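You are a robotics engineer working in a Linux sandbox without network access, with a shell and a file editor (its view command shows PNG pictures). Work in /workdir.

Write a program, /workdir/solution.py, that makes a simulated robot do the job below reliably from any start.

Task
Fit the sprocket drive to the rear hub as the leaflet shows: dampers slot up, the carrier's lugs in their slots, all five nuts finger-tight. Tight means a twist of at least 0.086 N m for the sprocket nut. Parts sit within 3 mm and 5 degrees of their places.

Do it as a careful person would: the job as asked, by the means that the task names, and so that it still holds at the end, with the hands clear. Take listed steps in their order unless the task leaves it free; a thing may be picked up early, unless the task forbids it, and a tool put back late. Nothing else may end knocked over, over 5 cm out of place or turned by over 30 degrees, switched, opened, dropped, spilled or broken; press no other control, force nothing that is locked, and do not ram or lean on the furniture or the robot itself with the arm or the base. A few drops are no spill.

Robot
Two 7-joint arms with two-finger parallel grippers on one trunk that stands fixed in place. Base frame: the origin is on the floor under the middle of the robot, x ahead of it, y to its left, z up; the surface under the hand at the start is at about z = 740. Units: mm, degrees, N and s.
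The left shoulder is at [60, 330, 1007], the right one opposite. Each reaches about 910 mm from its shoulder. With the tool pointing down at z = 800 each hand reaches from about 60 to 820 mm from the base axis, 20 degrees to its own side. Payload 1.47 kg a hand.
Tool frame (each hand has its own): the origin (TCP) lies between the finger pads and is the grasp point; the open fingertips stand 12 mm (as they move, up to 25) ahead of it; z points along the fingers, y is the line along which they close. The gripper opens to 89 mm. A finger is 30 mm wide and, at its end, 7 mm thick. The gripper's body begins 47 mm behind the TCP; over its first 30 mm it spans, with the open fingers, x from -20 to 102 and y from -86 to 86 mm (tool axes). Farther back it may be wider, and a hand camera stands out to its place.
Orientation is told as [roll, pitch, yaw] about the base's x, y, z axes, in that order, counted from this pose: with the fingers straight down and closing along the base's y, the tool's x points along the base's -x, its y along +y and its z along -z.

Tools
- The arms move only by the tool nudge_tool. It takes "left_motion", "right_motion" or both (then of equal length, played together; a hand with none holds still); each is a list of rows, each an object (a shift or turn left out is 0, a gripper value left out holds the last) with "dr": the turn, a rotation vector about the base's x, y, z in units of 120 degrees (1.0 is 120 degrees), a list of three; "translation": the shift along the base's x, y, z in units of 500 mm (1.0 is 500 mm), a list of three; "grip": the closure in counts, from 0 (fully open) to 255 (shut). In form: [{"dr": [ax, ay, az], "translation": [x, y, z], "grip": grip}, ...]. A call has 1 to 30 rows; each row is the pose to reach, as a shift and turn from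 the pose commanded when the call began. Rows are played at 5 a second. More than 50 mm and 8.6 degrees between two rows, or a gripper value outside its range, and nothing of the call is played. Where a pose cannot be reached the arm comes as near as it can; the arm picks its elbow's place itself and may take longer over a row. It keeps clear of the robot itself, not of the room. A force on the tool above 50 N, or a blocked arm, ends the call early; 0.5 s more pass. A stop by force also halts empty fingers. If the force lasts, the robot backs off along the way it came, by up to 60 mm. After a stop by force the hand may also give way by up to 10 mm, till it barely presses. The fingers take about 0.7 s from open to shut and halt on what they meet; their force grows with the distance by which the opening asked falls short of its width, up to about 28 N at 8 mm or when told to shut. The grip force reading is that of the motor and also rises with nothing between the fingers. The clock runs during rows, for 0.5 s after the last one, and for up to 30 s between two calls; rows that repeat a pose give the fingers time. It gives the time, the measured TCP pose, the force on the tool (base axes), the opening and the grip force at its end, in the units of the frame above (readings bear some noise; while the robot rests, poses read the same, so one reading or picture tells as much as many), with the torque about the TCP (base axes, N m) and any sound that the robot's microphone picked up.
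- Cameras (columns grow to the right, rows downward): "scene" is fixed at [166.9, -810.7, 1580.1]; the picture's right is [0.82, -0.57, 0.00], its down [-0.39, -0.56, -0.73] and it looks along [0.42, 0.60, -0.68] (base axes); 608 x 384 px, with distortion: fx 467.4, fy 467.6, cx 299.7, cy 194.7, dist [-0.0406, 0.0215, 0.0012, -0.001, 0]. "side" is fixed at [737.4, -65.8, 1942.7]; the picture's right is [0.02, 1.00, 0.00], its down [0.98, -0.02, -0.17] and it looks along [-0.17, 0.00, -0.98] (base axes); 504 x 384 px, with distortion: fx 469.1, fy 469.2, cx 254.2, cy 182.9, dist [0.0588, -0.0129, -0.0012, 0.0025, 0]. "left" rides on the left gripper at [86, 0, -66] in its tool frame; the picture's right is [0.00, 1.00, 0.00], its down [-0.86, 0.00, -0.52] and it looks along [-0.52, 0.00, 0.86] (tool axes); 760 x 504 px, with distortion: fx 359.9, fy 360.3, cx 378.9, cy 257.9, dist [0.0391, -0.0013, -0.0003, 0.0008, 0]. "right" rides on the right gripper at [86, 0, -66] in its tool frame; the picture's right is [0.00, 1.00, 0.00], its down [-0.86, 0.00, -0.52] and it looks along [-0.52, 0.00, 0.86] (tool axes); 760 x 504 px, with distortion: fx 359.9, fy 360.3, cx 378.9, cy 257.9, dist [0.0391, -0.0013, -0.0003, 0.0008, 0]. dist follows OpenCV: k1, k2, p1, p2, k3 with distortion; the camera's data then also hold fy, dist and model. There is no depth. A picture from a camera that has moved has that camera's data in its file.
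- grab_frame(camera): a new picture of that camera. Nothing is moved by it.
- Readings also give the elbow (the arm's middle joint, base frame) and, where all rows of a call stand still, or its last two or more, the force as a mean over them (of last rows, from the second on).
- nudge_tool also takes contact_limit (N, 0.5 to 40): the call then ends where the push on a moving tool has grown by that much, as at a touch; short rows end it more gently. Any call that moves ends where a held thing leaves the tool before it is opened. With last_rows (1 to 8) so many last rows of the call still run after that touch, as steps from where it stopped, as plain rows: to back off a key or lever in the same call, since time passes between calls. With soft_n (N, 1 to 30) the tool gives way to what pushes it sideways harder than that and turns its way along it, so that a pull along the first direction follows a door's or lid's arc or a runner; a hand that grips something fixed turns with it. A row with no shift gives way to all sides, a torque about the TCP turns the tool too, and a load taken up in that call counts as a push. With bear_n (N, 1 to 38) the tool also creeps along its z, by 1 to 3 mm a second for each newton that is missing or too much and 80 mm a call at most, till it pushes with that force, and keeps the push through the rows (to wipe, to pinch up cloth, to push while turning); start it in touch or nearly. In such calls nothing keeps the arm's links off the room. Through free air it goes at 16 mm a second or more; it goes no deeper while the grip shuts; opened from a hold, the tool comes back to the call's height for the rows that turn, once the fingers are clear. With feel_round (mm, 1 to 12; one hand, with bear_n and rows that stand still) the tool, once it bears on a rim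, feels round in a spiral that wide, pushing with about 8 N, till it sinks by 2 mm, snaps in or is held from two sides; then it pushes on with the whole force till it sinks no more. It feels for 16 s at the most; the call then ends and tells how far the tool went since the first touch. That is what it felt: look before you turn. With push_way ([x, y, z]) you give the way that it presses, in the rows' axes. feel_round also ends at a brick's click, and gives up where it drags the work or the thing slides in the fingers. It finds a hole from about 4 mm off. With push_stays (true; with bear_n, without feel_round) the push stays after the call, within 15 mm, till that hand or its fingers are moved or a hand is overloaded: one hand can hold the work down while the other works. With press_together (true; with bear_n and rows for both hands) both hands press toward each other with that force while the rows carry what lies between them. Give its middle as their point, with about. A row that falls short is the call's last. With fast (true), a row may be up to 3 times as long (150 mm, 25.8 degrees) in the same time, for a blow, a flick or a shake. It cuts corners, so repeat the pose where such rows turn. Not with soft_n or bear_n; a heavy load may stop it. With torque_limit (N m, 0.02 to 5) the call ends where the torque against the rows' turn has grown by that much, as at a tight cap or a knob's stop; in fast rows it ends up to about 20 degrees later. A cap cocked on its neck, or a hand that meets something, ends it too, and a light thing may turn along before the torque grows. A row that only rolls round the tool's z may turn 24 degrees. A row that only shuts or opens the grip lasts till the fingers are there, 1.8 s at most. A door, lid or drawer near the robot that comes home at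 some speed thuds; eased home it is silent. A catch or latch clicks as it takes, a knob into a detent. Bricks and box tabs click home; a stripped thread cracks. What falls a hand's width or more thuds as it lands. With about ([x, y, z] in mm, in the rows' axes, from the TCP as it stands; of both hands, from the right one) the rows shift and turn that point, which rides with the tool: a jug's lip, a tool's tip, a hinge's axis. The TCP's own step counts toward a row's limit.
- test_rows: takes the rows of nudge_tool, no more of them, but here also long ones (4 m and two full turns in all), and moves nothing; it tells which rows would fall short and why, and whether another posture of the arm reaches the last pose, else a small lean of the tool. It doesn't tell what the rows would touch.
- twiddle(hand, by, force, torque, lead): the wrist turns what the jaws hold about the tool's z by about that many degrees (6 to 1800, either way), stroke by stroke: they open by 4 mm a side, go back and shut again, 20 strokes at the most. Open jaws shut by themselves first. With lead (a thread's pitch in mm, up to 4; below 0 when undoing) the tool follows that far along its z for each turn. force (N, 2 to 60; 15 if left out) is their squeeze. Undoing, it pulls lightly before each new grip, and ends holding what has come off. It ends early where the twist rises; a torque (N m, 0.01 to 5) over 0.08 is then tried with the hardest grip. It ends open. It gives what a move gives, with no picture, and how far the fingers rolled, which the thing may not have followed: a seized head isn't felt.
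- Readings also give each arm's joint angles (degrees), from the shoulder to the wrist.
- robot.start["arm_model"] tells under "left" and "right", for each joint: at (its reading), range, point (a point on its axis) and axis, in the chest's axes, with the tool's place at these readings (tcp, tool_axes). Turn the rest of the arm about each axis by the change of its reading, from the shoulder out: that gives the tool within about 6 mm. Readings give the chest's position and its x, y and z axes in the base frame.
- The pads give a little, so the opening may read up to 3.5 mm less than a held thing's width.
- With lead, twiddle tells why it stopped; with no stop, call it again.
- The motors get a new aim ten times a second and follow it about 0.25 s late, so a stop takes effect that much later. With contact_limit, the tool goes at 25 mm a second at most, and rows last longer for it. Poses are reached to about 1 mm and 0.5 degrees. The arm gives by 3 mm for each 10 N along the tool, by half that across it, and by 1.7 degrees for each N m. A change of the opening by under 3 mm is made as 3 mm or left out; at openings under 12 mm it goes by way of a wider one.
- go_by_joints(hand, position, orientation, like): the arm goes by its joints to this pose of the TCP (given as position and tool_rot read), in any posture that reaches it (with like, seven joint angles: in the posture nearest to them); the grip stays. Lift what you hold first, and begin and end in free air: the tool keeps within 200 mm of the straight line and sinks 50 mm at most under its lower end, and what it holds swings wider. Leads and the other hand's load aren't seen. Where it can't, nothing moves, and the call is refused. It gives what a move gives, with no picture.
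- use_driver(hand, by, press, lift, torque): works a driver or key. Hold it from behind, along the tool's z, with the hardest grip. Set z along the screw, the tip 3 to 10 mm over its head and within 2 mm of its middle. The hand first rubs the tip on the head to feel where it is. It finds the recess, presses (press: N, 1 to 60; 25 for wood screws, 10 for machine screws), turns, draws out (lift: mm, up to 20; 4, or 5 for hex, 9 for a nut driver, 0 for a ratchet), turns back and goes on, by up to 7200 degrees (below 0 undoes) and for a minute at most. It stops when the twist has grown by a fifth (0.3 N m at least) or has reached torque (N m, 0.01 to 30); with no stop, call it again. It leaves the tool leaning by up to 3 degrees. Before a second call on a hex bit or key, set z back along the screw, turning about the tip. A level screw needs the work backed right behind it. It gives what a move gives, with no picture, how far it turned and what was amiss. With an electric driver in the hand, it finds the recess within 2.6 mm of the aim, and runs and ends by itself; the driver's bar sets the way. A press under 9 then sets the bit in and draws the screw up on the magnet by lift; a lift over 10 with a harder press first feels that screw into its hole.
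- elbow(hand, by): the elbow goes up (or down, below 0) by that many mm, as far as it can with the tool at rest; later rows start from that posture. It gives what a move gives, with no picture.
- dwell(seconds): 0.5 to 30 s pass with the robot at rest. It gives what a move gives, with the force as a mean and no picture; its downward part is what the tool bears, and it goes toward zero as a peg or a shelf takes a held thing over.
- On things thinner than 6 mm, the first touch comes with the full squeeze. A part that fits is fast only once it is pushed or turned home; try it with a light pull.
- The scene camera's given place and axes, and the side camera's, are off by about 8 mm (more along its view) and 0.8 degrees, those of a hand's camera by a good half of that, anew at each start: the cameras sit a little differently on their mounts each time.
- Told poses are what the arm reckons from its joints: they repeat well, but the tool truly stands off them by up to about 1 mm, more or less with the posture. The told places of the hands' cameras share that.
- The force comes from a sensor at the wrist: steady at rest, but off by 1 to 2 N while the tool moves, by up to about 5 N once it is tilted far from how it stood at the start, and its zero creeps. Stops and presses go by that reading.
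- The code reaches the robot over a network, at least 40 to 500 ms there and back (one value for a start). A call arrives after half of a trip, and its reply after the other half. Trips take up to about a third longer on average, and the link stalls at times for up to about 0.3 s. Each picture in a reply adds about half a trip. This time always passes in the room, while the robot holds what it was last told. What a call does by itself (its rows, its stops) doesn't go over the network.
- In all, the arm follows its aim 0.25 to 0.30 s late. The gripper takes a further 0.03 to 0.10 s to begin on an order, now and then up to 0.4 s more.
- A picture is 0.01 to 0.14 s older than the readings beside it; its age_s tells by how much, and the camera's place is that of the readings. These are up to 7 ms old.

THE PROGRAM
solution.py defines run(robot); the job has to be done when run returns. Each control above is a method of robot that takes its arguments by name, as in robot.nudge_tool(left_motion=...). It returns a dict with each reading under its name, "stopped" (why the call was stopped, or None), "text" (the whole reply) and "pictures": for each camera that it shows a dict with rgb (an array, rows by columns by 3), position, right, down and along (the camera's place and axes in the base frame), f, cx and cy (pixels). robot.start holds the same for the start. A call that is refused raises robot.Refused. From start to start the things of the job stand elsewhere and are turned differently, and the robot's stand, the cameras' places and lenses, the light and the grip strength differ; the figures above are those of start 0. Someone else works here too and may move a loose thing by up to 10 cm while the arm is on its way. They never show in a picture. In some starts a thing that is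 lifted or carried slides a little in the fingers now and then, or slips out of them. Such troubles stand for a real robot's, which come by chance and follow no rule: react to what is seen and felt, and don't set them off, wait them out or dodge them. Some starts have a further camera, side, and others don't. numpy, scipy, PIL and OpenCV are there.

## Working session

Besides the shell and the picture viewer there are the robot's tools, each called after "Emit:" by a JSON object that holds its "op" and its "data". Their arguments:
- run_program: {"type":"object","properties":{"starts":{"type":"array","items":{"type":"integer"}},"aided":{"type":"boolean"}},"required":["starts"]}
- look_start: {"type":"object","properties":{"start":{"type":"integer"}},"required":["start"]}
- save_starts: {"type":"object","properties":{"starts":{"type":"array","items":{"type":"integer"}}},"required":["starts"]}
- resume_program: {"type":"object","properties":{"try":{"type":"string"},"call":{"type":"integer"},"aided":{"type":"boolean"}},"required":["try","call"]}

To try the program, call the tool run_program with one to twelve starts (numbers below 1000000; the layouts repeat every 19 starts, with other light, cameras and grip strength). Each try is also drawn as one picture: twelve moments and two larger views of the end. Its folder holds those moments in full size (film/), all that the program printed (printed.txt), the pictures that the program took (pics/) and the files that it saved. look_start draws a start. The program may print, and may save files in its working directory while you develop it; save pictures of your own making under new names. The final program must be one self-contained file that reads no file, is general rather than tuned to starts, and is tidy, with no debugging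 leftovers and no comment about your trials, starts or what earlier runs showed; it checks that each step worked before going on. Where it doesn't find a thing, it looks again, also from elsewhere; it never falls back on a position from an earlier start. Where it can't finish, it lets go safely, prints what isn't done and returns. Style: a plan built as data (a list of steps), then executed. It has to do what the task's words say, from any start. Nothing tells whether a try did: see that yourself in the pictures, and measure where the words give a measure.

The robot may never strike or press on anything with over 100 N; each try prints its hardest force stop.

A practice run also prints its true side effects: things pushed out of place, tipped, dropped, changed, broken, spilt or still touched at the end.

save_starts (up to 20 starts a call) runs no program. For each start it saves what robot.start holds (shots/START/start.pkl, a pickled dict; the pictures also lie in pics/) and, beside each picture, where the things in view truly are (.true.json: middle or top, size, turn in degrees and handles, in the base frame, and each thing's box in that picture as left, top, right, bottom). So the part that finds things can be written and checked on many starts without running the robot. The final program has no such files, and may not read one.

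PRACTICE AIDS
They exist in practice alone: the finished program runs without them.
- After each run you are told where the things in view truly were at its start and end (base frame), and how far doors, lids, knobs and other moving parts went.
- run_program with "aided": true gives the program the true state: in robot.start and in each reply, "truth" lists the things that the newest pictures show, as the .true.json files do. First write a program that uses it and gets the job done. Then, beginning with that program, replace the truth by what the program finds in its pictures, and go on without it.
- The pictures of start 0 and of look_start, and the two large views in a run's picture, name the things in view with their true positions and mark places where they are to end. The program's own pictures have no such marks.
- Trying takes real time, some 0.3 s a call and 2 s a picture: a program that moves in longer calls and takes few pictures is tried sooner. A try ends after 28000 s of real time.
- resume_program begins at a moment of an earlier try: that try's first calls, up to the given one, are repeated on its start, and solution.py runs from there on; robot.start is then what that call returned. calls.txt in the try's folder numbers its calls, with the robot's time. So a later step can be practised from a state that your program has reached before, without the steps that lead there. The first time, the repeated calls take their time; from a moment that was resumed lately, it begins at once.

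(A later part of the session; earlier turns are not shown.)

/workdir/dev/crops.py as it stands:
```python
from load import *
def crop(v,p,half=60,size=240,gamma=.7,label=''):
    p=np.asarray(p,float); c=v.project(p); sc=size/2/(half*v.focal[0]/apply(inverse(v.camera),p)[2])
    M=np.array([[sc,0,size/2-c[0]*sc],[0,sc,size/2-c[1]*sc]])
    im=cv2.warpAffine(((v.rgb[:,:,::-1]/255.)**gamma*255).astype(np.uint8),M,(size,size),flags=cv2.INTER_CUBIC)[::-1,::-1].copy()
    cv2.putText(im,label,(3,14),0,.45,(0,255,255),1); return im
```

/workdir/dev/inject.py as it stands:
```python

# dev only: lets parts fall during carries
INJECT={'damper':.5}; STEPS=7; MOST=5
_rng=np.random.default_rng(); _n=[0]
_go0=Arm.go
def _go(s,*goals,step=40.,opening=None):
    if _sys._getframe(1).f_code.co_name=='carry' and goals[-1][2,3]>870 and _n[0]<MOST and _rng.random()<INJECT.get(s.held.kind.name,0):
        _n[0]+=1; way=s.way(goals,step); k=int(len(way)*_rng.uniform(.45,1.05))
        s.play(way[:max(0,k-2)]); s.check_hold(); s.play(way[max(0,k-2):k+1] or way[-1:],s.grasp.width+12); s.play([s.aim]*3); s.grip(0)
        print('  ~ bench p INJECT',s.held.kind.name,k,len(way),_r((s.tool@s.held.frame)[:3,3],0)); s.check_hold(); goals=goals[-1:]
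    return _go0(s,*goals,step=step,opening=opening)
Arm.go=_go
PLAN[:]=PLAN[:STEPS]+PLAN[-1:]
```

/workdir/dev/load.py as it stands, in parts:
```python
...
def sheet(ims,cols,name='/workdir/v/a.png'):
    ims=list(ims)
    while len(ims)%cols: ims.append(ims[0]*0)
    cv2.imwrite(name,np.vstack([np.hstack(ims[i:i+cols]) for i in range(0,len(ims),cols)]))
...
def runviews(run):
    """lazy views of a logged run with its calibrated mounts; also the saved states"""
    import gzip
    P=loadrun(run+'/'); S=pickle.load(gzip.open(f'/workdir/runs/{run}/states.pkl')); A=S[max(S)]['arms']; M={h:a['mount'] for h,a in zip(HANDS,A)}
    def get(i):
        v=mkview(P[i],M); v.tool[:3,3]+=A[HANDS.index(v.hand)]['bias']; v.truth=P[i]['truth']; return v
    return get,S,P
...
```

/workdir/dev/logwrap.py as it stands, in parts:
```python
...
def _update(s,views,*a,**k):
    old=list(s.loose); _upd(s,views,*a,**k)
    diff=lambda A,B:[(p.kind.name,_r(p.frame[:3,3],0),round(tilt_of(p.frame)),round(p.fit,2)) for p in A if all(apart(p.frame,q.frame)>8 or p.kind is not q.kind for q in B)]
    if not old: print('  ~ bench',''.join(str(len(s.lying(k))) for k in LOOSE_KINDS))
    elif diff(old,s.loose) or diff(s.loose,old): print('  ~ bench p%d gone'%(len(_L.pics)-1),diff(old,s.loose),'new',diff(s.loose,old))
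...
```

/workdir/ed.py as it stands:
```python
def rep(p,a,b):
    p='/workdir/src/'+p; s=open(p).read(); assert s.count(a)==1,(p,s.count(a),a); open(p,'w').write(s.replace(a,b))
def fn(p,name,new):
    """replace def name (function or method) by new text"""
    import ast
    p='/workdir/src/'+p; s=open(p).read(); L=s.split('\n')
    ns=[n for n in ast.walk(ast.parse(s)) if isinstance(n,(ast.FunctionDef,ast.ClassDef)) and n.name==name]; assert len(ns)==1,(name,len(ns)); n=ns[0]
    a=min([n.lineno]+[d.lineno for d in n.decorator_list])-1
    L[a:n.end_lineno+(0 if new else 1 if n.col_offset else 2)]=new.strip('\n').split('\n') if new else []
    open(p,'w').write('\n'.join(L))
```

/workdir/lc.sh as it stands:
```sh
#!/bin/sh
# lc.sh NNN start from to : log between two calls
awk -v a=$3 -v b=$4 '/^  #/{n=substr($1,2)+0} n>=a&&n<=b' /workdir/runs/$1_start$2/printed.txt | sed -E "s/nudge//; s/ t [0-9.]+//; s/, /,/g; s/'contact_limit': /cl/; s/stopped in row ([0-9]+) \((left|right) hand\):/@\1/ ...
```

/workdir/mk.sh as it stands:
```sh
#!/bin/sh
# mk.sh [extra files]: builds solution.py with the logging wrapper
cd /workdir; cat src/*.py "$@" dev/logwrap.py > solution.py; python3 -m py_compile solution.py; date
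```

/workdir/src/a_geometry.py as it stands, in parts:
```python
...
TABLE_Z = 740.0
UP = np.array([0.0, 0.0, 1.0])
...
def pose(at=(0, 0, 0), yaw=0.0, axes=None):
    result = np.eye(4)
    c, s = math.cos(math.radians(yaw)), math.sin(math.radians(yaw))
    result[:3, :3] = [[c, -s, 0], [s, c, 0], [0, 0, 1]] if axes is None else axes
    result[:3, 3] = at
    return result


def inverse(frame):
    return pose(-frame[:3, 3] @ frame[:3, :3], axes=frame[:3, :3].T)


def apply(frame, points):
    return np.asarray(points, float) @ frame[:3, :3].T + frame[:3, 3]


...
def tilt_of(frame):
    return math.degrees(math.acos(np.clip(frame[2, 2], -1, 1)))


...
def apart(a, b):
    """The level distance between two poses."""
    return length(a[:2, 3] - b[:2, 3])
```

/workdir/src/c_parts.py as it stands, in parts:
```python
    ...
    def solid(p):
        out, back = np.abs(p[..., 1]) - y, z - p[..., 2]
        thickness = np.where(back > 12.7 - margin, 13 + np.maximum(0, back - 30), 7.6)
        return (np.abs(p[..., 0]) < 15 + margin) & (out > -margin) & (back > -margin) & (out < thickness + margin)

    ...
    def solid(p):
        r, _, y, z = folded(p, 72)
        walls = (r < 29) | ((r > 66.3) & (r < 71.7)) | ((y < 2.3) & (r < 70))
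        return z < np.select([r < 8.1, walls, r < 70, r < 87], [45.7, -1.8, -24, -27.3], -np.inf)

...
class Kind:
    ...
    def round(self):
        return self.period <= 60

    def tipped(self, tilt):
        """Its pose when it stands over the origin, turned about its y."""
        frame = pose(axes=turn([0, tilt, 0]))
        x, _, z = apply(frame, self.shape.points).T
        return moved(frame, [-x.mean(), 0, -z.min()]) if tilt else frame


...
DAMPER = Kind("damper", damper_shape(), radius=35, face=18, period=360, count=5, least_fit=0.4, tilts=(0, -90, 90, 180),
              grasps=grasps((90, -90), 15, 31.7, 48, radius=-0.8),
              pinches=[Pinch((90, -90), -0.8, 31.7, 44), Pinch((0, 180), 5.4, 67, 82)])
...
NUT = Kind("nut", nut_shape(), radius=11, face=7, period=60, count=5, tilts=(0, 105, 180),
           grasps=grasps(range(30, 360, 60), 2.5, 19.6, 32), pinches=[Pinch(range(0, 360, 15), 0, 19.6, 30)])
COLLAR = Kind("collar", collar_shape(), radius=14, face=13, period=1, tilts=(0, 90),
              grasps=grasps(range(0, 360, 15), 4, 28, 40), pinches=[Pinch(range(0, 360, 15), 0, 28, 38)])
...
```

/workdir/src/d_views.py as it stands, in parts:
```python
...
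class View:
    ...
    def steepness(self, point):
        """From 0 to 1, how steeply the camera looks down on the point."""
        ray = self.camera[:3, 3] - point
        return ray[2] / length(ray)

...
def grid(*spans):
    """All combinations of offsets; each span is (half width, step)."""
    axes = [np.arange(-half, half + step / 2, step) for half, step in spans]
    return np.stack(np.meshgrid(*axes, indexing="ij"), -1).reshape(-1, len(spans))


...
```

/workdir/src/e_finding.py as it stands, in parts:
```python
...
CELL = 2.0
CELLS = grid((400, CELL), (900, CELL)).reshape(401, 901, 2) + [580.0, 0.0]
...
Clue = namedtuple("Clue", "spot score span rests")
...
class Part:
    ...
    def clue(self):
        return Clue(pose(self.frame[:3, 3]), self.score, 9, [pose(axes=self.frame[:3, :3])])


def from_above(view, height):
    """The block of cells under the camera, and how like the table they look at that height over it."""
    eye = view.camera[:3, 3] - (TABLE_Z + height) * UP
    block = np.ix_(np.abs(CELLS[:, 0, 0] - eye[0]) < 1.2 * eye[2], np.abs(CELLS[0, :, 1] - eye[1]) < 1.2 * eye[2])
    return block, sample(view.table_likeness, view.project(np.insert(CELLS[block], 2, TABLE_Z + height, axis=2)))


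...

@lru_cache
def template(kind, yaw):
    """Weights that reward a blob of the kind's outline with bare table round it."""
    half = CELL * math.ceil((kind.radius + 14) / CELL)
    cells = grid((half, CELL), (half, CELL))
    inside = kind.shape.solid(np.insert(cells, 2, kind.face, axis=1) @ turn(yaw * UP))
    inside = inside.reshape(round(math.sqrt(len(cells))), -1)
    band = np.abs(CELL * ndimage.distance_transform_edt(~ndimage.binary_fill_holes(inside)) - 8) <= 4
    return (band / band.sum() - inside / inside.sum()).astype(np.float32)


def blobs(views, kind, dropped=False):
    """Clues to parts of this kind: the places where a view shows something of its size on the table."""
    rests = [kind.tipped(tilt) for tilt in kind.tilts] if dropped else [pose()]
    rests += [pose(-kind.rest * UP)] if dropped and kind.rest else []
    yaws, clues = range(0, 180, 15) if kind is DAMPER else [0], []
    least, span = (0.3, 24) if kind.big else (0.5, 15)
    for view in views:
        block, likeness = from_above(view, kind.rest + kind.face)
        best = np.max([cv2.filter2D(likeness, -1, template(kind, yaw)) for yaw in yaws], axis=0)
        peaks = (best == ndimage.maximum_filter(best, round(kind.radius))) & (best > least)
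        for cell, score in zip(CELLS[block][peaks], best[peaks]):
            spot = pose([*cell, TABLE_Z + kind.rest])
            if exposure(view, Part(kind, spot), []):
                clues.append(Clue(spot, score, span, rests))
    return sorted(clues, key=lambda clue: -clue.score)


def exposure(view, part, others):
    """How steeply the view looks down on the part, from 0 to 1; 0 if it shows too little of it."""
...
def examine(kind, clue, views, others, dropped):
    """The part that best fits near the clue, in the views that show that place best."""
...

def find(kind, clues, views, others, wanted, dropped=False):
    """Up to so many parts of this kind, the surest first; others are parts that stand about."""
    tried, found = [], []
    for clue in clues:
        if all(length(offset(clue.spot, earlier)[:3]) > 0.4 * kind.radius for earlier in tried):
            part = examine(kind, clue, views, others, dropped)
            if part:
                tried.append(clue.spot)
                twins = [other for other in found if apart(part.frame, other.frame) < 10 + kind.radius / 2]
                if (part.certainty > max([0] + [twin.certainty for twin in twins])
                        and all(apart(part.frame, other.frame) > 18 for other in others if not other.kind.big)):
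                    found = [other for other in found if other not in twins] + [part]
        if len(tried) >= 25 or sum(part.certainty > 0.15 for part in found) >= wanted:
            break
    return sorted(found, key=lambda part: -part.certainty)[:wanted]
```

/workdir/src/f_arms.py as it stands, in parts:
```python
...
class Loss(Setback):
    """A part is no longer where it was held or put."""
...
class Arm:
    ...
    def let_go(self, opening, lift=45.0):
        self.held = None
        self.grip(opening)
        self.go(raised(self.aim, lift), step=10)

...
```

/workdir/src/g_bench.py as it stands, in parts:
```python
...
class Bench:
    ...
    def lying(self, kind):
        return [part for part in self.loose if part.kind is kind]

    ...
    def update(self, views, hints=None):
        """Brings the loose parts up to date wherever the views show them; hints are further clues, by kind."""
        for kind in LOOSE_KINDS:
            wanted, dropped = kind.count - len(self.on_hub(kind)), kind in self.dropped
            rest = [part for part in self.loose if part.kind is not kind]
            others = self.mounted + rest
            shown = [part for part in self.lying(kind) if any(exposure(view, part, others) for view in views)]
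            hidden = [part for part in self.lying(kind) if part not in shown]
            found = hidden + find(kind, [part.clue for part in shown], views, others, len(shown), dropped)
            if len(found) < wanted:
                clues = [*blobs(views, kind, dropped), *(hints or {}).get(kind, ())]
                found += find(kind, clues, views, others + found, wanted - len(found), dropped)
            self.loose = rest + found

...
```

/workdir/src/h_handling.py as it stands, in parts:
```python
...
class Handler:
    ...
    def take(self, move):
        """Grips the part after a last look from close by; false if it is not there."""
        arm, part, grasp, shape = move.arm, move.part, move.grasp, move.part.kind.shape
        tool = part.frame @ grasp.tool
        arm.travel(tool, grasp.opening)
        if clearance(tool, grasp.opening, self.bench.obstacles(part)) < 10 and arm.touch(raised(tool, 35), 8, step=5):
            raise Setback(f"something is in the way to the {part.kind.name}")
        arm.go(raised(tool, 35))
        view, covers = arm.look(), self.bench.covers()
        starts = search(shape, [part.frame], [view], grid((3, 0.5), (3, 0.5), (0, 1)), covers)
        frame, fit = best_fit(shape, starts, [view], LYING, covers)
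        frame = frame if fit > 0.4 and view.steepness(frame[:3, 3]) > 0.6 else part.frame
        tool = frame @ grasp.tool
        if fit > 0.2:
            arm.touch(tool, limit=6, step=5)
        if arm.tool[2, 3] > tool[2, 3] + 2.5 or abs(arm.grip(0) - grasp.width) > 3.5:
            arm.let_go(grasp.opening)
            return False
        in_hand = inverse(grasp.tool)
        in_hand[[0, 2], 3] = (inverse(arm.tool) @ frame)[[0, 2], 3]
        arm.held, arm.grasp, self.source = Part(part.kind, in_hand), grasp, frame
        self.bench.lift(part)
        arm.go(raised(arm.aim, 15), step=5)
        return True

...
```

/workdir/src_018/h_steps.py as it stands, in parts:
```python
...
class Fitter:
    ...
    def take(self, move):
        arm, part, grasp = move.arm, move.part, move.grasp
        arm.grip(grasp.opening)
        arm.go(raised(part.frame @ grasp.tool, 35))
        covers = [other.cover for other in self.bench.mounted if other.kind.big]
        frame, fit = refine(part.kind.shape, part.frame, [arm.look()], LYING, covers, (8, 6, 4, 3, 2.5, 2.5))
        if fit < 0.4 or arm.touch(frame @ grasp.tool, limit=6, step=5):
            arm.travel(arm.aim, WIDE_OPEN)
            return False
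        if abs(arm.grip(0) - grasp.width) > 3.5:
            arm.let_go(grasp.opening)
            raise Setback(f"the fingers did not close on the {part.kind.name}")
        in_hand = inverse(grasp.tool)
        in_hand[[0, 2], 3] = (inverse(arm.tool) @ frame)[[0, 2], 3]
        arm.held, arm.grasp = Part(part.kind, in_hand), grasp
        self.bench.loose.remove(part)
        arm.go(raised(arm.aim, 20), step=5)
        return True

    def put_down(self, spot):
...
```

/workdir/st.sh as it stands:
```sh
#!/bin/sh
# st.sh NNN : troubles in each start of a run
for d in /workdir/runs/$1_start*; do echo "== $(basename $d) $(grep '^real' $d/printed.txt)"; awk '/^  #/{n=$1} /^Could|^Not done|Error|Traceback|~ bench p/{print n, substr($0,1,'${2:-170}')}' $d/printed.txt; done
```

Emit:
{"op": "run_program", "data": {"starts": [38,46,49,53,54,42], "aided": true}}

```text
start 38: the program ran to its end; ended at 1725 s after 569 calls; force stops 0; side effects: none; picture: runs/019_start38/film.png
truly, at the start (base frame, mm): rubber damper middle [447.0, 242.0, 751.0], turned 113.0 degrees; rubber damper middle [451.0, 151.0, 751.0], turned -92.0 degrees; rubber damper middle [655.0, 258.0, 751.0], turned -179.0 degrees; rubber damper middle [551.0, 337.0, 751.0], turned -41.0 degrees; rubber damper middle [541.0, 259.0, 751.0], turned -76.0 degrees; sprocket carrier middle [625.0, 77.0, 760.0], turned -126.0 degrees; rear sprocket middle [608.0, -431.0, 761.0], turned -90.0 degrees; axle collar middle [722.0, -159.0, 748.0], turned -2.0 degrees; sprocket nut middle [703.0, -283.0, 746.0], turned -107.0 degrees; sprocket nut middle [631.0, -292.0, 746.0], turned 172.0 degrees; sprocket nut middle [673.0, -568.0, 746.0], turned 71.0 degrees; sprocket nut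 middle [417.0, -267.0, 746.0], turned 62.0 degrees; sprocket nut middle [578.0, -296.0, 746.0], turned 179.0 degrees
truly, at the end (base frame, mm): rubber damper middle [555.0, -165.0, 844.0], turned -162.0 degrees; rubber damper middle [600.0, -197.0, 844.0], turned -90.0 degrees; rubber damper middle [645.0, -165.0, 844.0], turned -18.0 degrees; rubber damper middle [628.0, -112.0, 844.0], turned 53.0 degrees; rubber damper middle [572.0, -112.0, 844.0], turned 126.0 degrees; sprocket carrier middle [600.0, -151.0, 860.0], turned -162.0 degrees; rear sprocket middle [600.0, -150.0, 866.0], turned -90.0 degrees; axle collar middle [600.0, -150.0, 888.0], turned 45.0 degrees; sprocket nut middle [548.0, -133.0, 875.0], turned -28.0 degrees; sprocket nut middle [632.0, -195.0, 875.0], turned -93.0 degrees; sprocket nut middle [653.0, -134.0, 875.0], turned 98.0 degrees; sprocket nut middle [600.0, -96.0, 875.0], turned 50.0 degrees; sprocket nut middle [568.0, -195.0, 875.0], turned -17.0 degrees; sprocket rest middle [608.0, -431.0, 749.0], turned -90.0 degrees

start 46: the program ran to its end; ended at 1846 s after 580 calls; force stops 0; side effects: none; picture: runs/019_start46/film.png
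truly, at the start (base frame, mm): rubber damper middle [342.0, 581.0, 751.0], turned -177.0 degrees; rubber damper middle [349.0, 675.0, 751.0], turned -60.0 degrees; rubber damper middle [284.0, 220.0, 751.0], turned 52.0 degrees; rubber damper middle [618.0, 514.0, 751.0], turned -87.0 degrees; rubber damper middle [257.0, 602.0, 751.0], turned -23.0 degrees; sprocket carrier middle [434.0, 444.0, 760.0], turned -7.0 degrees; rear sprocket middle [499.0, -121.0, 761.0], turned -93.0 degrees; axle collar middle [287.0, 298.0, 748.0], turned 174.0 degrees; sprocket nut middle [282.0, -270.0, 746.0], turned 35.0 degrees; sprocket nut middle [317.0, 86.0, 746.0], turned 121.0 degrees; sprocket nut middle [494.0, 56.0, 746.0], turned 48.0 degrees; sprocket nut middle [590.0, 122.0, 746.0], turned 59.0 degrees; sprocket nut middle [270.0, -75.0, 746.0], turned -157.0 degrees; sprocket rest middle [499.0, -121.0, 749.0], turned -93.0 degrees; leaflet middle [734.0, 183.0, 873.0], turned -90.0 degrees
truly, at the end (base frame, mm): rubber damper middle [477.0, 239.0, 844.0], turned 54.0 degrees; rubber damper middle [495.0, 186.0, 844.0], turned -17.0 degrees; rubber damper middle [450.0, 153.0, 844.0], turned -89.0 degrees; rubber damper middle [405.0, 185.0, 844.0], turned -162.0 degrees; rubber damper middle [422.0, 238.0, 844.0], turned 127.0 degrees; sprocket carrier middle [450.0, 200.0, 860.0], turned -90.0 degrees; rear sprocket middle [450.0, 201.0, 866.0], turned -90.0 degrees; axle collar middle [451.0, 200.0, 888.0], turned -138.0 degrees; sprocket nut middle [482.0, 156.0, 875.0], turned 62.0 degrees; sprocket nut middle [502.0, 217.0, 875.0], turned -142.0 degrees; sprocket nut middle [418.0, 155.0, 875.0], turned 46.0 degrees; sprocket nut middle [450.0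, 255.0, 875.0], turned 19.0 degrees; sprocket nut middle [398.0, 217.0, 875.0], turned -116.0 degrees

start 49: the program ran to its end; ended at 1871 s after 548 calls; force stops 0; side effects: none; picture: runs/019_start49/film.png
truly, at the start (base frame, mm): rubber damper middle [308.0, 314.0, 751.0], turned 45.0 degrees; rubber damper middle [456.0, 511.0, 751.0], turned 93.0 degrees; rubber damper middle [347.0, 206.0, 751.0], turned -159.0 degrees; rubber damper middle [353.0, 455.0, 751.0], turned 68.0 degrees; rubber damper middle [411.0, 680.0, 751.0], turned -44.0 degrees; sprocket carrier middle [517.0, 369.0, 760.0], turned 24.0 degrees; rear sprocket middle [533.0, -138.0, 761.0], turned -89.0 degrees; axle collar middle [666.0, 259.0, 748.0], turned -97.0 degrees; sprocket nut middle [416.0, -36.0, 746.0], turned 107.0 degrees; sprocket nut middle [314.0, 101.0, 746.0], turned -109.0 degrees; sprocket nut middle [443.0, -301.0, 746.0], turned 144.0 degrees; sprocket nut middle [649.0, 32.0, 746.0], turned -158.0 degrees; sprocket nut middle [317.0, -14.0, 746.0], turned 102.0 degrees; sprocket rest middle [533.0, -138.0, 749.0], turned -89.0 degrees
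truly, at the end (base frame, mm): rubber damper middle [501.0, 102.0, 844.0], turned -89.0 degrees; rubber damper middle [472.0, 188.0, 844.0], turned 127.0 degrees; rubber damper middle [455.0, 135.0, 844.0], turned -161.0 degrees; rubber damper middle [545.0, 136.0, 844.0], turned -17.0 degrees; sprocket carrier middle [500.0, 150.0, 860.0], turned -17.0 degrees; rear sprocket middle [500.0, 150.0, 866.0], turned -17.0 degrees; axle collar middle [501.0, 150.0, 888.0], turned -78.0 degrees; sprocket nut middle [533.0, 106.0, 875.0], turned 86.0 degrees; sprocket nut middle [552.0, 168.0, 875.0], turned 7.0 degrees; sprocket nut middle [469.0, 105.0, 875.0], turned -167.0 degrees; sprocket nut middle [448.0, 166.0, 875.0], turned -113.0 degrees; sprocket nut middle [499.0, 205.0, 875.0], turned 108.0 degrees

start 53: the program ran to its end; ended at 1991 s after 643 calls; force stops 0; side effects: none; picture: runs/019_start53/film.png
truly, at the start (base frame, mm): rubber damper middle [517.0, 434.0, 751.0], turned -2.0 degrees; rubber damper middle [451.0, 173.0, 751.0], turned 89.0 degrees; rubber damper middle [286.0, 61.0, 751.0], turned -143.0 degrees; rubber damper middle [592.0, 484.0, 751.0], turned -60.0 degrees; rubber damper middle [380.0, 531.0, 751.0], turned -15.0 degrees; sprocket carrier middle [517.0, 298.0, 760.0], turned -100.0 degrees; rear sprocket middle [485.0, -230.0, 761.0], turned -90.0 degrees; axle collar middle [590.0, 122.0, 748.0], turned -167.0 degrees; sprocket nut middle [545.0, -107.0, 746.0], turned -18.0 degrees; sprocket nut middle [388.0, -363.0, 746.0], turned 92.0 degrees; sprocket nut middle [334.0, -118.0, 746.0], turned 65.0 degrees; sprocket nut middle [316.0, -203.0, 746.0], turned 164.0 degrees; sprocket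 nut middle [273.0, -382.0, 746.0], turned -134.0 degrees; sprocket rest middle [485.0, -230.0, 749.0], turned -90.0 degrees
truly, at the end (base frame, mm): rubber damper middle [405.0, 35.0, 844.0], turned -162.0 degrees; rubber damper middle [422.0, 88.0, 844.0], turned 127.0 degrees; rubber damper middle [450.0, 3.0, 844.0], turned -89.0 degrees; sprocket carrier middle [450.0, 49.0, 860.0], turned -162.0 degrees; rear sprocket middle [451.0, 50.0, 866.0], turned -18.0 degrees; axle collar middle [450.0, 50.0, 888.0], turned 149.0 degrees; sprocket nut middle [450.0, 104.0, 875.0], turned -46.0 degrees; sprocket nut middle [398.0, 66.0, 875.0], turned 123.0 degrees; sprocket nut middle [418.0, 5.0, 875.0], turned -145.0 degrees; sprocket nut middle [502.0, 67.0, 875.0], turned 168.0 degrees; sprocket nut middle [483.0, 5.0, 875.0], turned -126.0 degrees

start 54: the program ran to its end; ended at 1724 s after 519 calls; force stops 0; side effects: none; picture: runs/019_start54/film.png
truly, at the start (base frame, mm): rubber damper middle [406.0, 384.0, 751.0], turned 164.0 degrees; rubber damper middle [523.0, 216.0, 751.0], turned 103.0 degrees; rubber damper middle [290.0, 85.0, 751.0], turned 179.0 degrees; rubber damper middle [592.0, 409.0, 751.0], turned 175.0 degrees; rubber damper middle [529.0, 556.0, 751.0], turned 121.0 degrees; sprocket carrier middle [353.0, 246.0, 760.0], turned -98.0 degrees; rear sprocket middle [507.0, -195.0, 761.0], turned -98.0 degrees; axle collar middle [330.0, 14.0, 748.0], turned 79.0 degrees; sprocket nut middle [292.0, -82.0, 746.0], turned 121.0 degrees; sprocket nut middle [399.0, -381.0, 746.0], turned 44.0 degrees; sprocket nut middle [341.0, -146.0, 746.0], turned 25.0 degrees; sprocket nut middle [285.0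, -268.0, 746.0], turned 37.0 degrees; sprocket nut middle [354.0, -82.0, 746.0], turned -13.0 degrees; sprocket rest middle [507.0, -195.0, 749.0], turned -98.0 degrees
truly, at the end (base frame, mm): rubber damper middle [405.0, 35.0, 844.0], turned -161.0 degrees; rubber damper middle [478.0, 88.0, 844.0], turned 55.0 degrees; rubber damper middle [451.0, 3.0, 844.0], turned -90.0 degrees; rubber damper middle [422.0, 88.0, 844.0], turned 126.0 degrees; rubber damper middle [495.0, 35.0, 844.0], turned -17.0 degrees; sprocket carrier middle [450.0, 50.0, 860.0], turned -161.0 degrees; rear sprocket middle [450.0, 50.0, 866.0], turned -18.0 degrees; axle collar middle [450.0, 50.0, 888.0], turned -172.0 degrees; sprocket nut middle [483.0, 6.0, 875.0], turned 92.0 degrees; sprocket nut middle [398.0, 66.0, 875.0], turned 90.0 degrees; sprocket nut middle [449.0, 105.0, 875.0], turned 85.0 degrees; sprocket nut middle [502.0, 68.0, 875.0], turned 71.0 degrees; sprocket nut middle [419.0, 5.0, 875.0], turned -50.0 degrees

start 42: the program ran to its end; ended at 1682 s after 520 calls; force stops 1, the hardest at 50 N; side effects: none; picture: runs/019_start42/film.png
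truly, at the start (base frame, mm): rubber damper middle [330.0, 311.0, 751.0], turned -97.0 degrees; rubber damper middle [602.0, 445.0, 751.0], turned -159.0 degrees; rubber damper middle [319.0, 138.0, 751.0], turned -37.0 degrees; rubber damper middle [418.0, 429.0, 751.0], turned 135.0 degrees; rubber damper middle [405.0, 556.0, 751.0], turned 135.0 degrees; sprocket carrier middle [469.0, 278.0, 760.0], turned 79.0 degrees; rear sprocket middle [488.0, -213.0, 761.0], turned -86.0 degrees; axle collar middle [278.0, 23.0, 748.0], turned -149.0 degrees; sprocket nut middle [464.0, -374.0, 746.0], turned -154.0 degrees; sprocket nut middle [318.0, -153.0, 746.0], turned 7.0 degrees; sprocket nut middle [332.0, -349.0, 746.0], turned 78.0 degrees; sprocket nut middle [297.0, -413.0, 746.0], turned 131.0 degrees; sprocket nut middle [358.0, -404.0, 746.0], turned -90.0 degrees
truly, at the end (base frame, mm): rubber damper middle [405.0, -15.0, 844.0], turned -162.0 degrees; rubber damper middle [422.0, 38.0, 844.0], turned 126.0 degrees; rubber damper middle [478.0, 39.0, 844.0], turned 55.0 degrees; rubber damper middle [495.0, -15.0, 844.0], turned -17.0 degrees; rubber damper middle [450.0, -47.0, 844.0], turned -89.0 degrees; sprocket carrier middle [450.0, 0.0, 860.0], turned 55.0 degrees; rear sprocket middle [450.0, 0.0, 866.0], turned -18.0 degrees; axle collar middle [451.0, 0.0, 888.0], turned 171.0 degrees; sprocket nut middle [483.0, -44.0, 875.0], turned -126.0 degrees; sprocket nut middle [502.0, 17.0, 875.0], turned -51.0 degrees; sprocket nut middle [397.0, 16.0, 875.0], turned -173.0 degrees; sprocket nut middle [418.0, -45.0, 875.0], turned 164.0 degrees; sprocket nut middle [449.0, 55.0, 875.0], turned -69.0 degrees
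```

```bash
cd /workdir; cp -r src src_019; ./st.sh 019 200; grep -h "50 N\|above 50\|stopped in" runs/019_start42/printed.txt | grep -v touch | cut -c1-300
```

```text
== 019_start38 real 1925 sim 1724.6
== 019_start42 real 1924 sim 1681.6
#270   ~ bench p40 gone [('collar', [278.0, 24.0, 740.0], 0, 0.88)] new []
#474 Could not slide the collar onto the axle: no collar lay where a hand can take it.
#492   ~ bench p86 gone [('collar', [279.0, 23.0, 740.0], 0, 0.74)] new [('collar', [264.0, -41.0, 740.0], 0, 0.69)]
== 019_start46 real 2086 sim 1846.0
#213   ~ bench p42 gone [('damper', [341.0, 581.0, 740.0], 0, 0.54)] new [('damper', [425.0, 609.0, 740.0], 0, 0.55)]
#333 Could not set the carrier's lugs into the slots: the carrier got away.
#342   ~ bench p56 gone [] new [('carrier', [460.0, 383.0, 740.0], 0, 0.88)]
#348   ~ bench p59 reconsider ('carrier', [460.0, 383.0, 740.0], 0, 0.88) -> ('carrier', [460.0, 383.0, 740.0], 0, 0.89)
== 019_start49 real 2046 sim 1870.7
#105   ~ bench p25 gone [('damper', [309.0, 315.0, 740.0], 0, 0.83)] new [('damper', [314.0, 226.0, 740.0], 0, 0.76)]
#110   ~ bench p26 gone [('nut', [317.0, -15.0, 740.0], 0, 0.73)] new []
#288   ~ bench p43 gone [('nut', [315.0, 101.0, 740.0], 0, 0.75)] new []
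#345   ~ bench p55 gone [] new [('nut', [314.0, 102.0, 740.0], 0, 0.86), ('nut', [317.0, -14.0, 740.0], 0, 0.79)]
#376 Could not screw on nut 3: the nut got away.
#385   ~ bench p64 gone [] new [('nut', [356.0, 124.0, 740.0], 0, 0.76)]
#391   ~ bench p67 reconsider ('nut', [356.0, 124.0, 740.0], 0, 0.76) -> ('nut', [356.0, 124.0, 740.0], 0, 0.87)
#463   ~ bench p82 gone [] new [('nut', [370.0, 1.0, 740.0], 0, 0.83)]
#469   ~ bench p85 reconsider ('nut', [370.0, 1.0, 740.0], 0, 0.83) -> ('nut', [369.0, 1.0, 740.0], 0, 0.83)
== 019_start53 real 2121 sim 1990.8
#63 Could not move small parts away from the hub: the collar got away.
#72   ~ bench p24 gone [] new [('collar', [323.0, 191.0, 740.0], 0, 0.93)]
#78   ~ bench p27 reconsider ('collar', [323.0, 191.0, 740.0], 0, 0.93) -> ('collar', [323.0, 192.0, 740.0], 0, 0.9)
#503 Could not slide the collar onto the axle: the collar got away.
#548   ~ bench p101 reconsider ('collar', [301.0, 195.0, 754.0], 90, 0.73) -> ('collar', [301.0, 195.0, 754.0], 90, 0.79)
#552   ~ bench p102 gone [('collar', [301.0, 195.0, 754.0], 90, 0.79)] new []
#588   ~ bench p117 reconsider ('collar', [286.0, 191.0, 754.0], 90, 0.81) -> ('collar', [301.0, 195.0, 754.0], 90, 0.79)
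#588 Could not slide the collar onto the axle: no collar lay where a hand can take it.
#618   ~ bench p125 reconsider ('collar', [342.0, 243.0, 740.0], 0, 0.89) -> ('collar', [342.0, 243.0, 740.0], 0, 0.86)
== 019_start54 real 1945 sim 1723.5
#69   ~ bench p22 gone [('collar', [331.0, 13.0, 740.0], 0, 0.91)] new [('collar', [278.0, -5.0, 740.0], 0, 0.74)]
#352   ~ bench p54 gone [('collar', [278.0, -4.0, 740.0], 0, 0.78)] new []
#375   ~ bench p59 gone [] new [('collar', [277.0, -7.0, 740.0], 0, 0.71)]
  #90 l nudge  t 170.1 [479.1, 37.1, 879.8] [0.1, -2.0, 53.8] F [-1.9, 0.9, 3.1] M [0.04, 0.08, -0.02] o 19.6 0.0 j -83 stopped in row 1 (left hand): the force on the tool passed its limit at 50 N (the readings are from after the stop); the commanded pose is now the measured one
  #126 l nudge  t 223.6 [405.4, -17.9, 879.1] [1.5, 0.0, 17.8] F [-1.0, 0.7, 2.7] M [-0.01, -0.04, 0.02] o 19.6 0.0 j -108 stopped in row 6 (left hand): the held thing left the tool; the commanded pose is now the measured one
  #237 l nudge  t 392.3 [450.8, -47.4, 879.8] [0.6, -0.1, 89.9] F [-0.2, 0.2, 0.9] M [0.01, 0.03, -0.01] o 19.2 0.0 j -37 stopped in row 6 (left hand): the held thing left the tool; the commanded pose is now the measured one
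```

View /workdir/runs/019_start53/film.png

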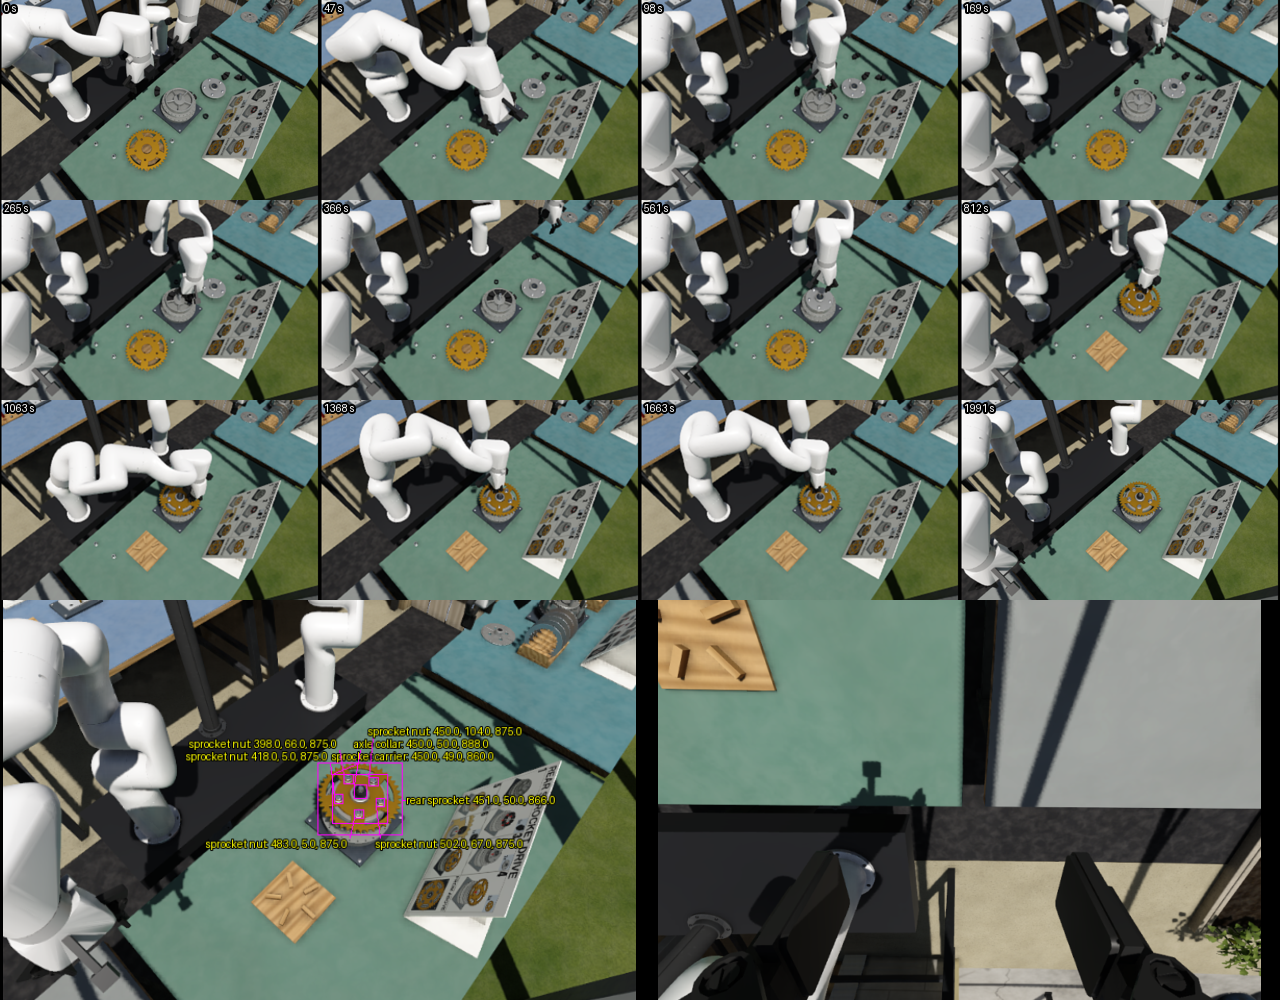

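```bash
cd /workdir && ./lc.sh 019 42 70 92 | cut -c1-110; ./lc.sh 019 53 501 515 | cut -c1-130 | grep -v pic; cd dev; cat > a.py <<'EOF'
from t22 import *
from crops import crop
ims=[]
for run,i,K,xy in [(42,40,COLLAR,(278,24)),(49,26,NUT,(317,-15)),(49,43,NUT,(315,101)),(54,54,COLLAR,(278,-4)),(53,102,COLLAR,(301,195)),(53,84,COLLAR,(301,195)),(53,85,COLLAR,(301,195)),(53,86,COLLAR,(301,195))]:
    get,S,P=runviews(f'019_start{run}'); v=get(i); p=Part(K,pose([*xy,740]))
    ims.append(crop(v,[*xy,745],50,220,label=f'{run} p{i} st{v.steepness(p.frame[:3,3]):.2f}'))
sheet(ims,4)
EOF
python3 a.py
```

```text
 #70 l [477.1,38.0,889.4] 144.4 F [-5.3,3.3,13.4] o 32.0 28.2 j 3 
 #71 l [477.2,38.1,887.9] 144.6 F [-4.2,2.1,15.0] o 32.0 27.8 j 4 
 #72 l [476.9,38.0,887.3] 144.8 F [-3.5,1.8,17.4] o 32.0 28.0 j 4 
 #73 l [476.9,38.4,884.7] [-1.3,1.1,144.8] F [-0.7,0.9,14.7] o 32.0 27.7 j 5 
 #74 l [477.0,38.3,884.7] [-1.2,0.9,144.8] F [0.3,-0.6,0.3] o 31.6 28.4 j 5 
 #75 l [477.0,38.4,884.6] [-1.3,0.9,144.8] F [0.2,-0.3,0.1] o 38.0 0.1 j 5 
 #76 l [476.6,37.9,936.7] [-1.3,0.9,144.8] F [-0.2,-0.4,0.1] o 38.0 0.0 j 3 
 #77 l [476.9,37.7,985.2] [-1.3,0.9,144.8] F [0.0,-0.3,0.2] o 38.0 0.1 j 2 
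 #78 l [477.9,38.7,984.8] 54.0 F [0.0,-0.1,0.0] o 20.0 0.0 j -88 
 #79 l [477.3,38.4,906.0] 54.0 F [0.3,-0.1,0.0] o 20.0 0.0 j -86 
 #80 l {cl6} [477.7,37.9,891.4] 54.0 F [-0.1,-0.2,0.1] o 20.0 0.1 j -86 @6 touch
 #81 l [477.9,38.6,891.2] 54.0 F [-0.7,-0.3,4.4] o 20.0 0.1 j -86 
 #82 l [478.0,38.4,891.1] 54.0 F [-1.0,0.8,8.1] o 20.0 0.0 j -86 
 #83 l [478.2,38.3,891.0] 54.0 F [-2.8,2.2,13.3] o 20.4 1.0 j -85 
 #84 l [478.7,37.7,890.1] 54.0 F [-1.0,0.3,14.8] o 19.6 0.1 j -85 
 #85 l [478.9,37.6,889.8] 54.0 F [-2.3,1.4,19.4] o 20.0 1.2 j -85 
 #86 l [479.1,37.2,888.8] [-0.1,-1.3,53.9] F [-2.7,1.6,22.8] o 20.8 2.5 j -84 
 #87 l [479.0,37.2,885.9] [-0.1,-1.2,53.7] F [-1.9,0.1,22.4] o 20.4 2.3 j -85 
 #88 l [479.0,36.7,885.1] [-0.1,-1.8,53.8] F [-3.6,1.9,26.8] o 21.6 4.6 j -84 
 #89 l [478.8,36.8,881.9] [-0.2,-2.1,53.8] F [-1.8,0.4,24.7] o 21.2 3.9 j -83 
 #90 l [479.1,37.1,879.8] [0.1,-2.0,53.8] F [-1.9,0.9,3.1] o 19.6 0.0 j -83 @1 the force on the tool passed it
 #91 l [479.0,37.1,879.9] [0.0,-2.0,53.8] F [-1.2,0.5,3.1] o 19.6 0.0 j -83 
 #92 l [477.6,38.4,923.8] 53.9 F [-0.1,-0.2,-0.1] o 19.6 0.1 j -87 
STEP [3] fit damper 2,slot up call 92
 #501 l [322.4,191.1,768.3] 75.3 F [-1.1,-0.2,0.7] o 27.6 28.2 j -86 
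 #502 l [322.8,190.7,783.6] 75.3 F [-1.1,-0.1,-0.4] o 27.6 28.4 j -88 
 #503 l [322.6,190.5,842.2] 96.4 F [-1.8,-0.1,0.5] o 0.0 18.2 j -74 @6 the held thing left the tool
Could not slide the collar onto the axle: the collar got away.
STEP [] free the hand call 503
 #504 l [322.8,190.9,872.1] 96.3 F [-1.5,-0.1,0.2] o 0.0 18.1 j -74 
 #505 l [400.4,560.3,1100.9] -179.9 F [-1.3,-0.7,0.6] o 0.0 17.3 j -35 
 #506 l go_by {'position': [400.0,560.0,1100.0],'orientation': [0,0,180],'like': [-85,45,70,115,-45,70,0]} [400.0,560.0,1099.9] 18
STEP [19] slide the collar onto the axle call 506
 #507 l [270.6,142.9,1026.9] 41.9 F [-1.3,0.1,0.4] o 88.9 0.1 j -117 
 #509 l [377.9,147.6,1026.9] 141.9 F [-1.3,0.0,0.3] o 88.9 0.1 j -33 
 #511 l [361.0,248.7,1027.1] -122.9 F [-1.5,-0.2,0.1] o 88.9 0.1 j 34 
 ~ bench 00000
 #513 l [400.0,559.8,1100.9] 179.9 F [-1.4,-0.2,0.3] o 88.9 0.0 j -38 
 #514 l go_by {'position': [400.0,560.0,1100.0],'orientation': [0,0,180],'like': [-85,45,70,115,-45,70,0]} [400.2,559.8,1099.9] -1
 #515 l [359.5,589.7,1100.2] 179.9 F [-1.3,-0.1,0.2] o 88.9 0.0 j -44 
```

View /workdir/v/a.png

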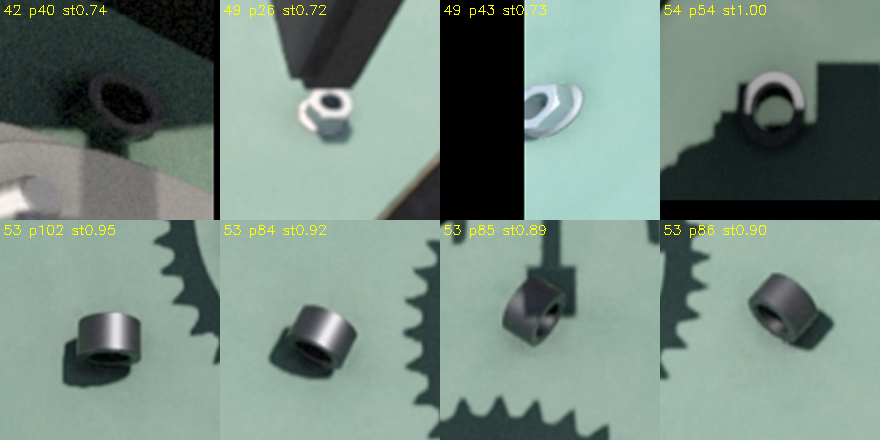

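```bash
cd /workdir && cat > e.py <<'EOF'
from ed import *
fn('e_finding.py','template','''
@lru_cache
def template(kind, tilt, yaw):
    """Weights that reward a blob of the kind's outline with bare table round it."""
    half = CELL * math.ceil((kind.radius + 14) / CELL)
    cells, back = grid((half, CELL), (half, CELL)), inverse(pose(yaw=yaw) @ kind.tipped(tilt))
    inside = np.any([kind.shape.solid(apply(back, np.insert(cells, 2, z, axis=1)))
                     for z in (range(1, 36, 2) if tilt else [kind.face])], axis=0)
    inside = inside.reshape(round(math.sqrt(len(cells))), -1)
    band = np.abs(CELL * ndimage.distance_transform_edt(~ndimage.binary_fill_holes(inside)) - 8) <= 4
    return (band / band.sum() - inside / inside.sum()).astype(np.float32)
''')
fn('e_finding.py','blobs','''
def blobs(views, kind, dropped=False):
    """Clues to parts of this kind: the places where a view shows something of its size on the table."""
    tilts, clues = kind.tilts if dropped else (0,), []
    rests = [kind.tipped(tilt) for tilt in tilts] + ([pose(-kind.rest * UP)] if dropped and kind.rest else [])
    templates = [template(kind, tilt, yaw) for tilt in tilts[:2]
                 for yaw in (range(0, 180, 15) if tilt or kind is DAMPER else [0])]
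    least, span = (0.3, 24) if kind.big else (0.5, 15)
    for view in views:
        block, likeness = from_above(view, kind.rest + kind.face)
        best = np.max([cv2.filter2D(likeness, -1, weights) for weights in templates], axis=0)
        peaks = (best == ndimage.maximum_filter(best, round(kind.radius))) & (best > least)
        for cell, score in zip(CELLS[block][peaks], best[peaks]):
            spot = pose([*cell, TABLE_Z + kind.rest])
            if exposure(view, Part(kind, spot), []):
                clues.append(Clue(spot, score, span, rests))
    return sorted(clues, key=lambda clue: -clue.score)
''')
rep('e_finding.py','''def find(kind, clues''','''def follow(part, views, others, dropped):
    """The part as the views now show it, as it was if they show it poorly, or None if it is gone."""
    new = examine(part.kind, part.clue, views, others, dropped)
    if new and new.certainty > 0:
        return new
    return part if not new or (new.fit > 0.3 and apart(new.frame, part.frame) < 4) else None


def find(kind, clues''')
rep('g_bench.py','''            shown = [part for part in self.lying(kind) if any(exposure(view, part, others) for view in views)]
            hidden = [part for part in self.lying(kind) if part not in shown]
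            found = hidden + find(kind, [part.clue for part in shown], views, others, len(shown), dropped)
''','''            found = list(filter(None, (follow(part, views, others, dropped) for part in self.lying(kind))))
''')
rep('h_handling.py','''            arm.let_go(grasp.opening)
            return False
''','''            self.bench.loose.remove(part)
            arm.let_go(grasp.opening)
            return False
''')
EOF
python3 e.py; sed -i "s/if not old: print('  ~ bench',/if not hasattr(s,'room'): print('  ~ bench',/" dev/logwrap.py; cd dev; cat > a.py <<'EOF'
from t22 import *
d=lambda p:p and (p.frame[:3,3].round().tolist(),round(tilt_of(p.frame)),round(p.fit,2),round(float(p.score),2))
for run,i,K,xy in [(42,40,COLLAR,(278,24)),(49,26,NUT,(317,-15)),(49,43,NUT,(315,101)),(54,54,COLLAR,(278,-4)),(42,86,COLLAR,(279,23)),(46,42,DAMPER,(341,581)),(49,25,DAMPER,(309,315)),(54,22,COLLAR,(331,13))]:
    get,S,P=runviews(f'019_start{run}'); v=get(i); p=Part(K,pose([*xy,740]))
    print(run,i,d(examine(K,p.clue,[v],[],False)))
get,S,P=runviews('019_start53')
for I in ((84,85,86),(102,)):
    V=[get(i) for i in I]; print([d(p) for p in find(COLLAR,blobs(V,COLLAR,True),V,[],1,True)])
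EOF
python3 a.py
```

```text
42 40 ([280.0, 24.0, 740.0], 0, 0.53, 1.0)
49 26 None
49 43 None
54 54 ([277.0, -5.0, 740.0], 0, 0.53, 1.0)
42 86 ([287.0, 35.0, 740.0], 0, 0.31, 1.0)
46 42 ([341.0, 589.0, 740.0], 0, 0.37, 1.0)
49 25 ([301.0, 311.0, 740.0], 0, 0.09, 1.0)
54 22 ([341.0, 21.0, 740.0], 0, 0.22, 1.0)
[([285.0, 190.0, 754.0], 90, 0.76, 0.85)]
[([301.0, 195.0, 754.0], 90, 0.71, 0.77)]
```

```bash
cd /workdir && cat > e.py <<'EOF'
from ed import *
rep('h_handling.py','''            arm.let_go(grasp.opening)
            return False
''','''            arm.let_go(grasp.opening)
            if part.kind in self.bench.dropped:
                raise Loss(part)
            return False
''')
EOF
python3 e.py; grep -h -B3 "got away\|slipped\|lost" runs/01[489]_*/printed.txt | grep "left the tool" | sed -E 's/.* t [0-9.]+ (\[[^]]*\]).*row ([0-9]+).*/\1 row \2/' | tr '\n' ';'; sed -i 's/MOST=5/MOST=4/' dev/inject.py; ./mk.sh dev/inject.py
```

```text
[438.8, 381.2, 912.8] row 10;[389.5, 144.8, 912.9] row 14;[345.6, 138.3, 859.1] row 21;[322.6, 190.5, 842.2] row 6;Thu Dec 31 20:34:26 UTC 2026
```

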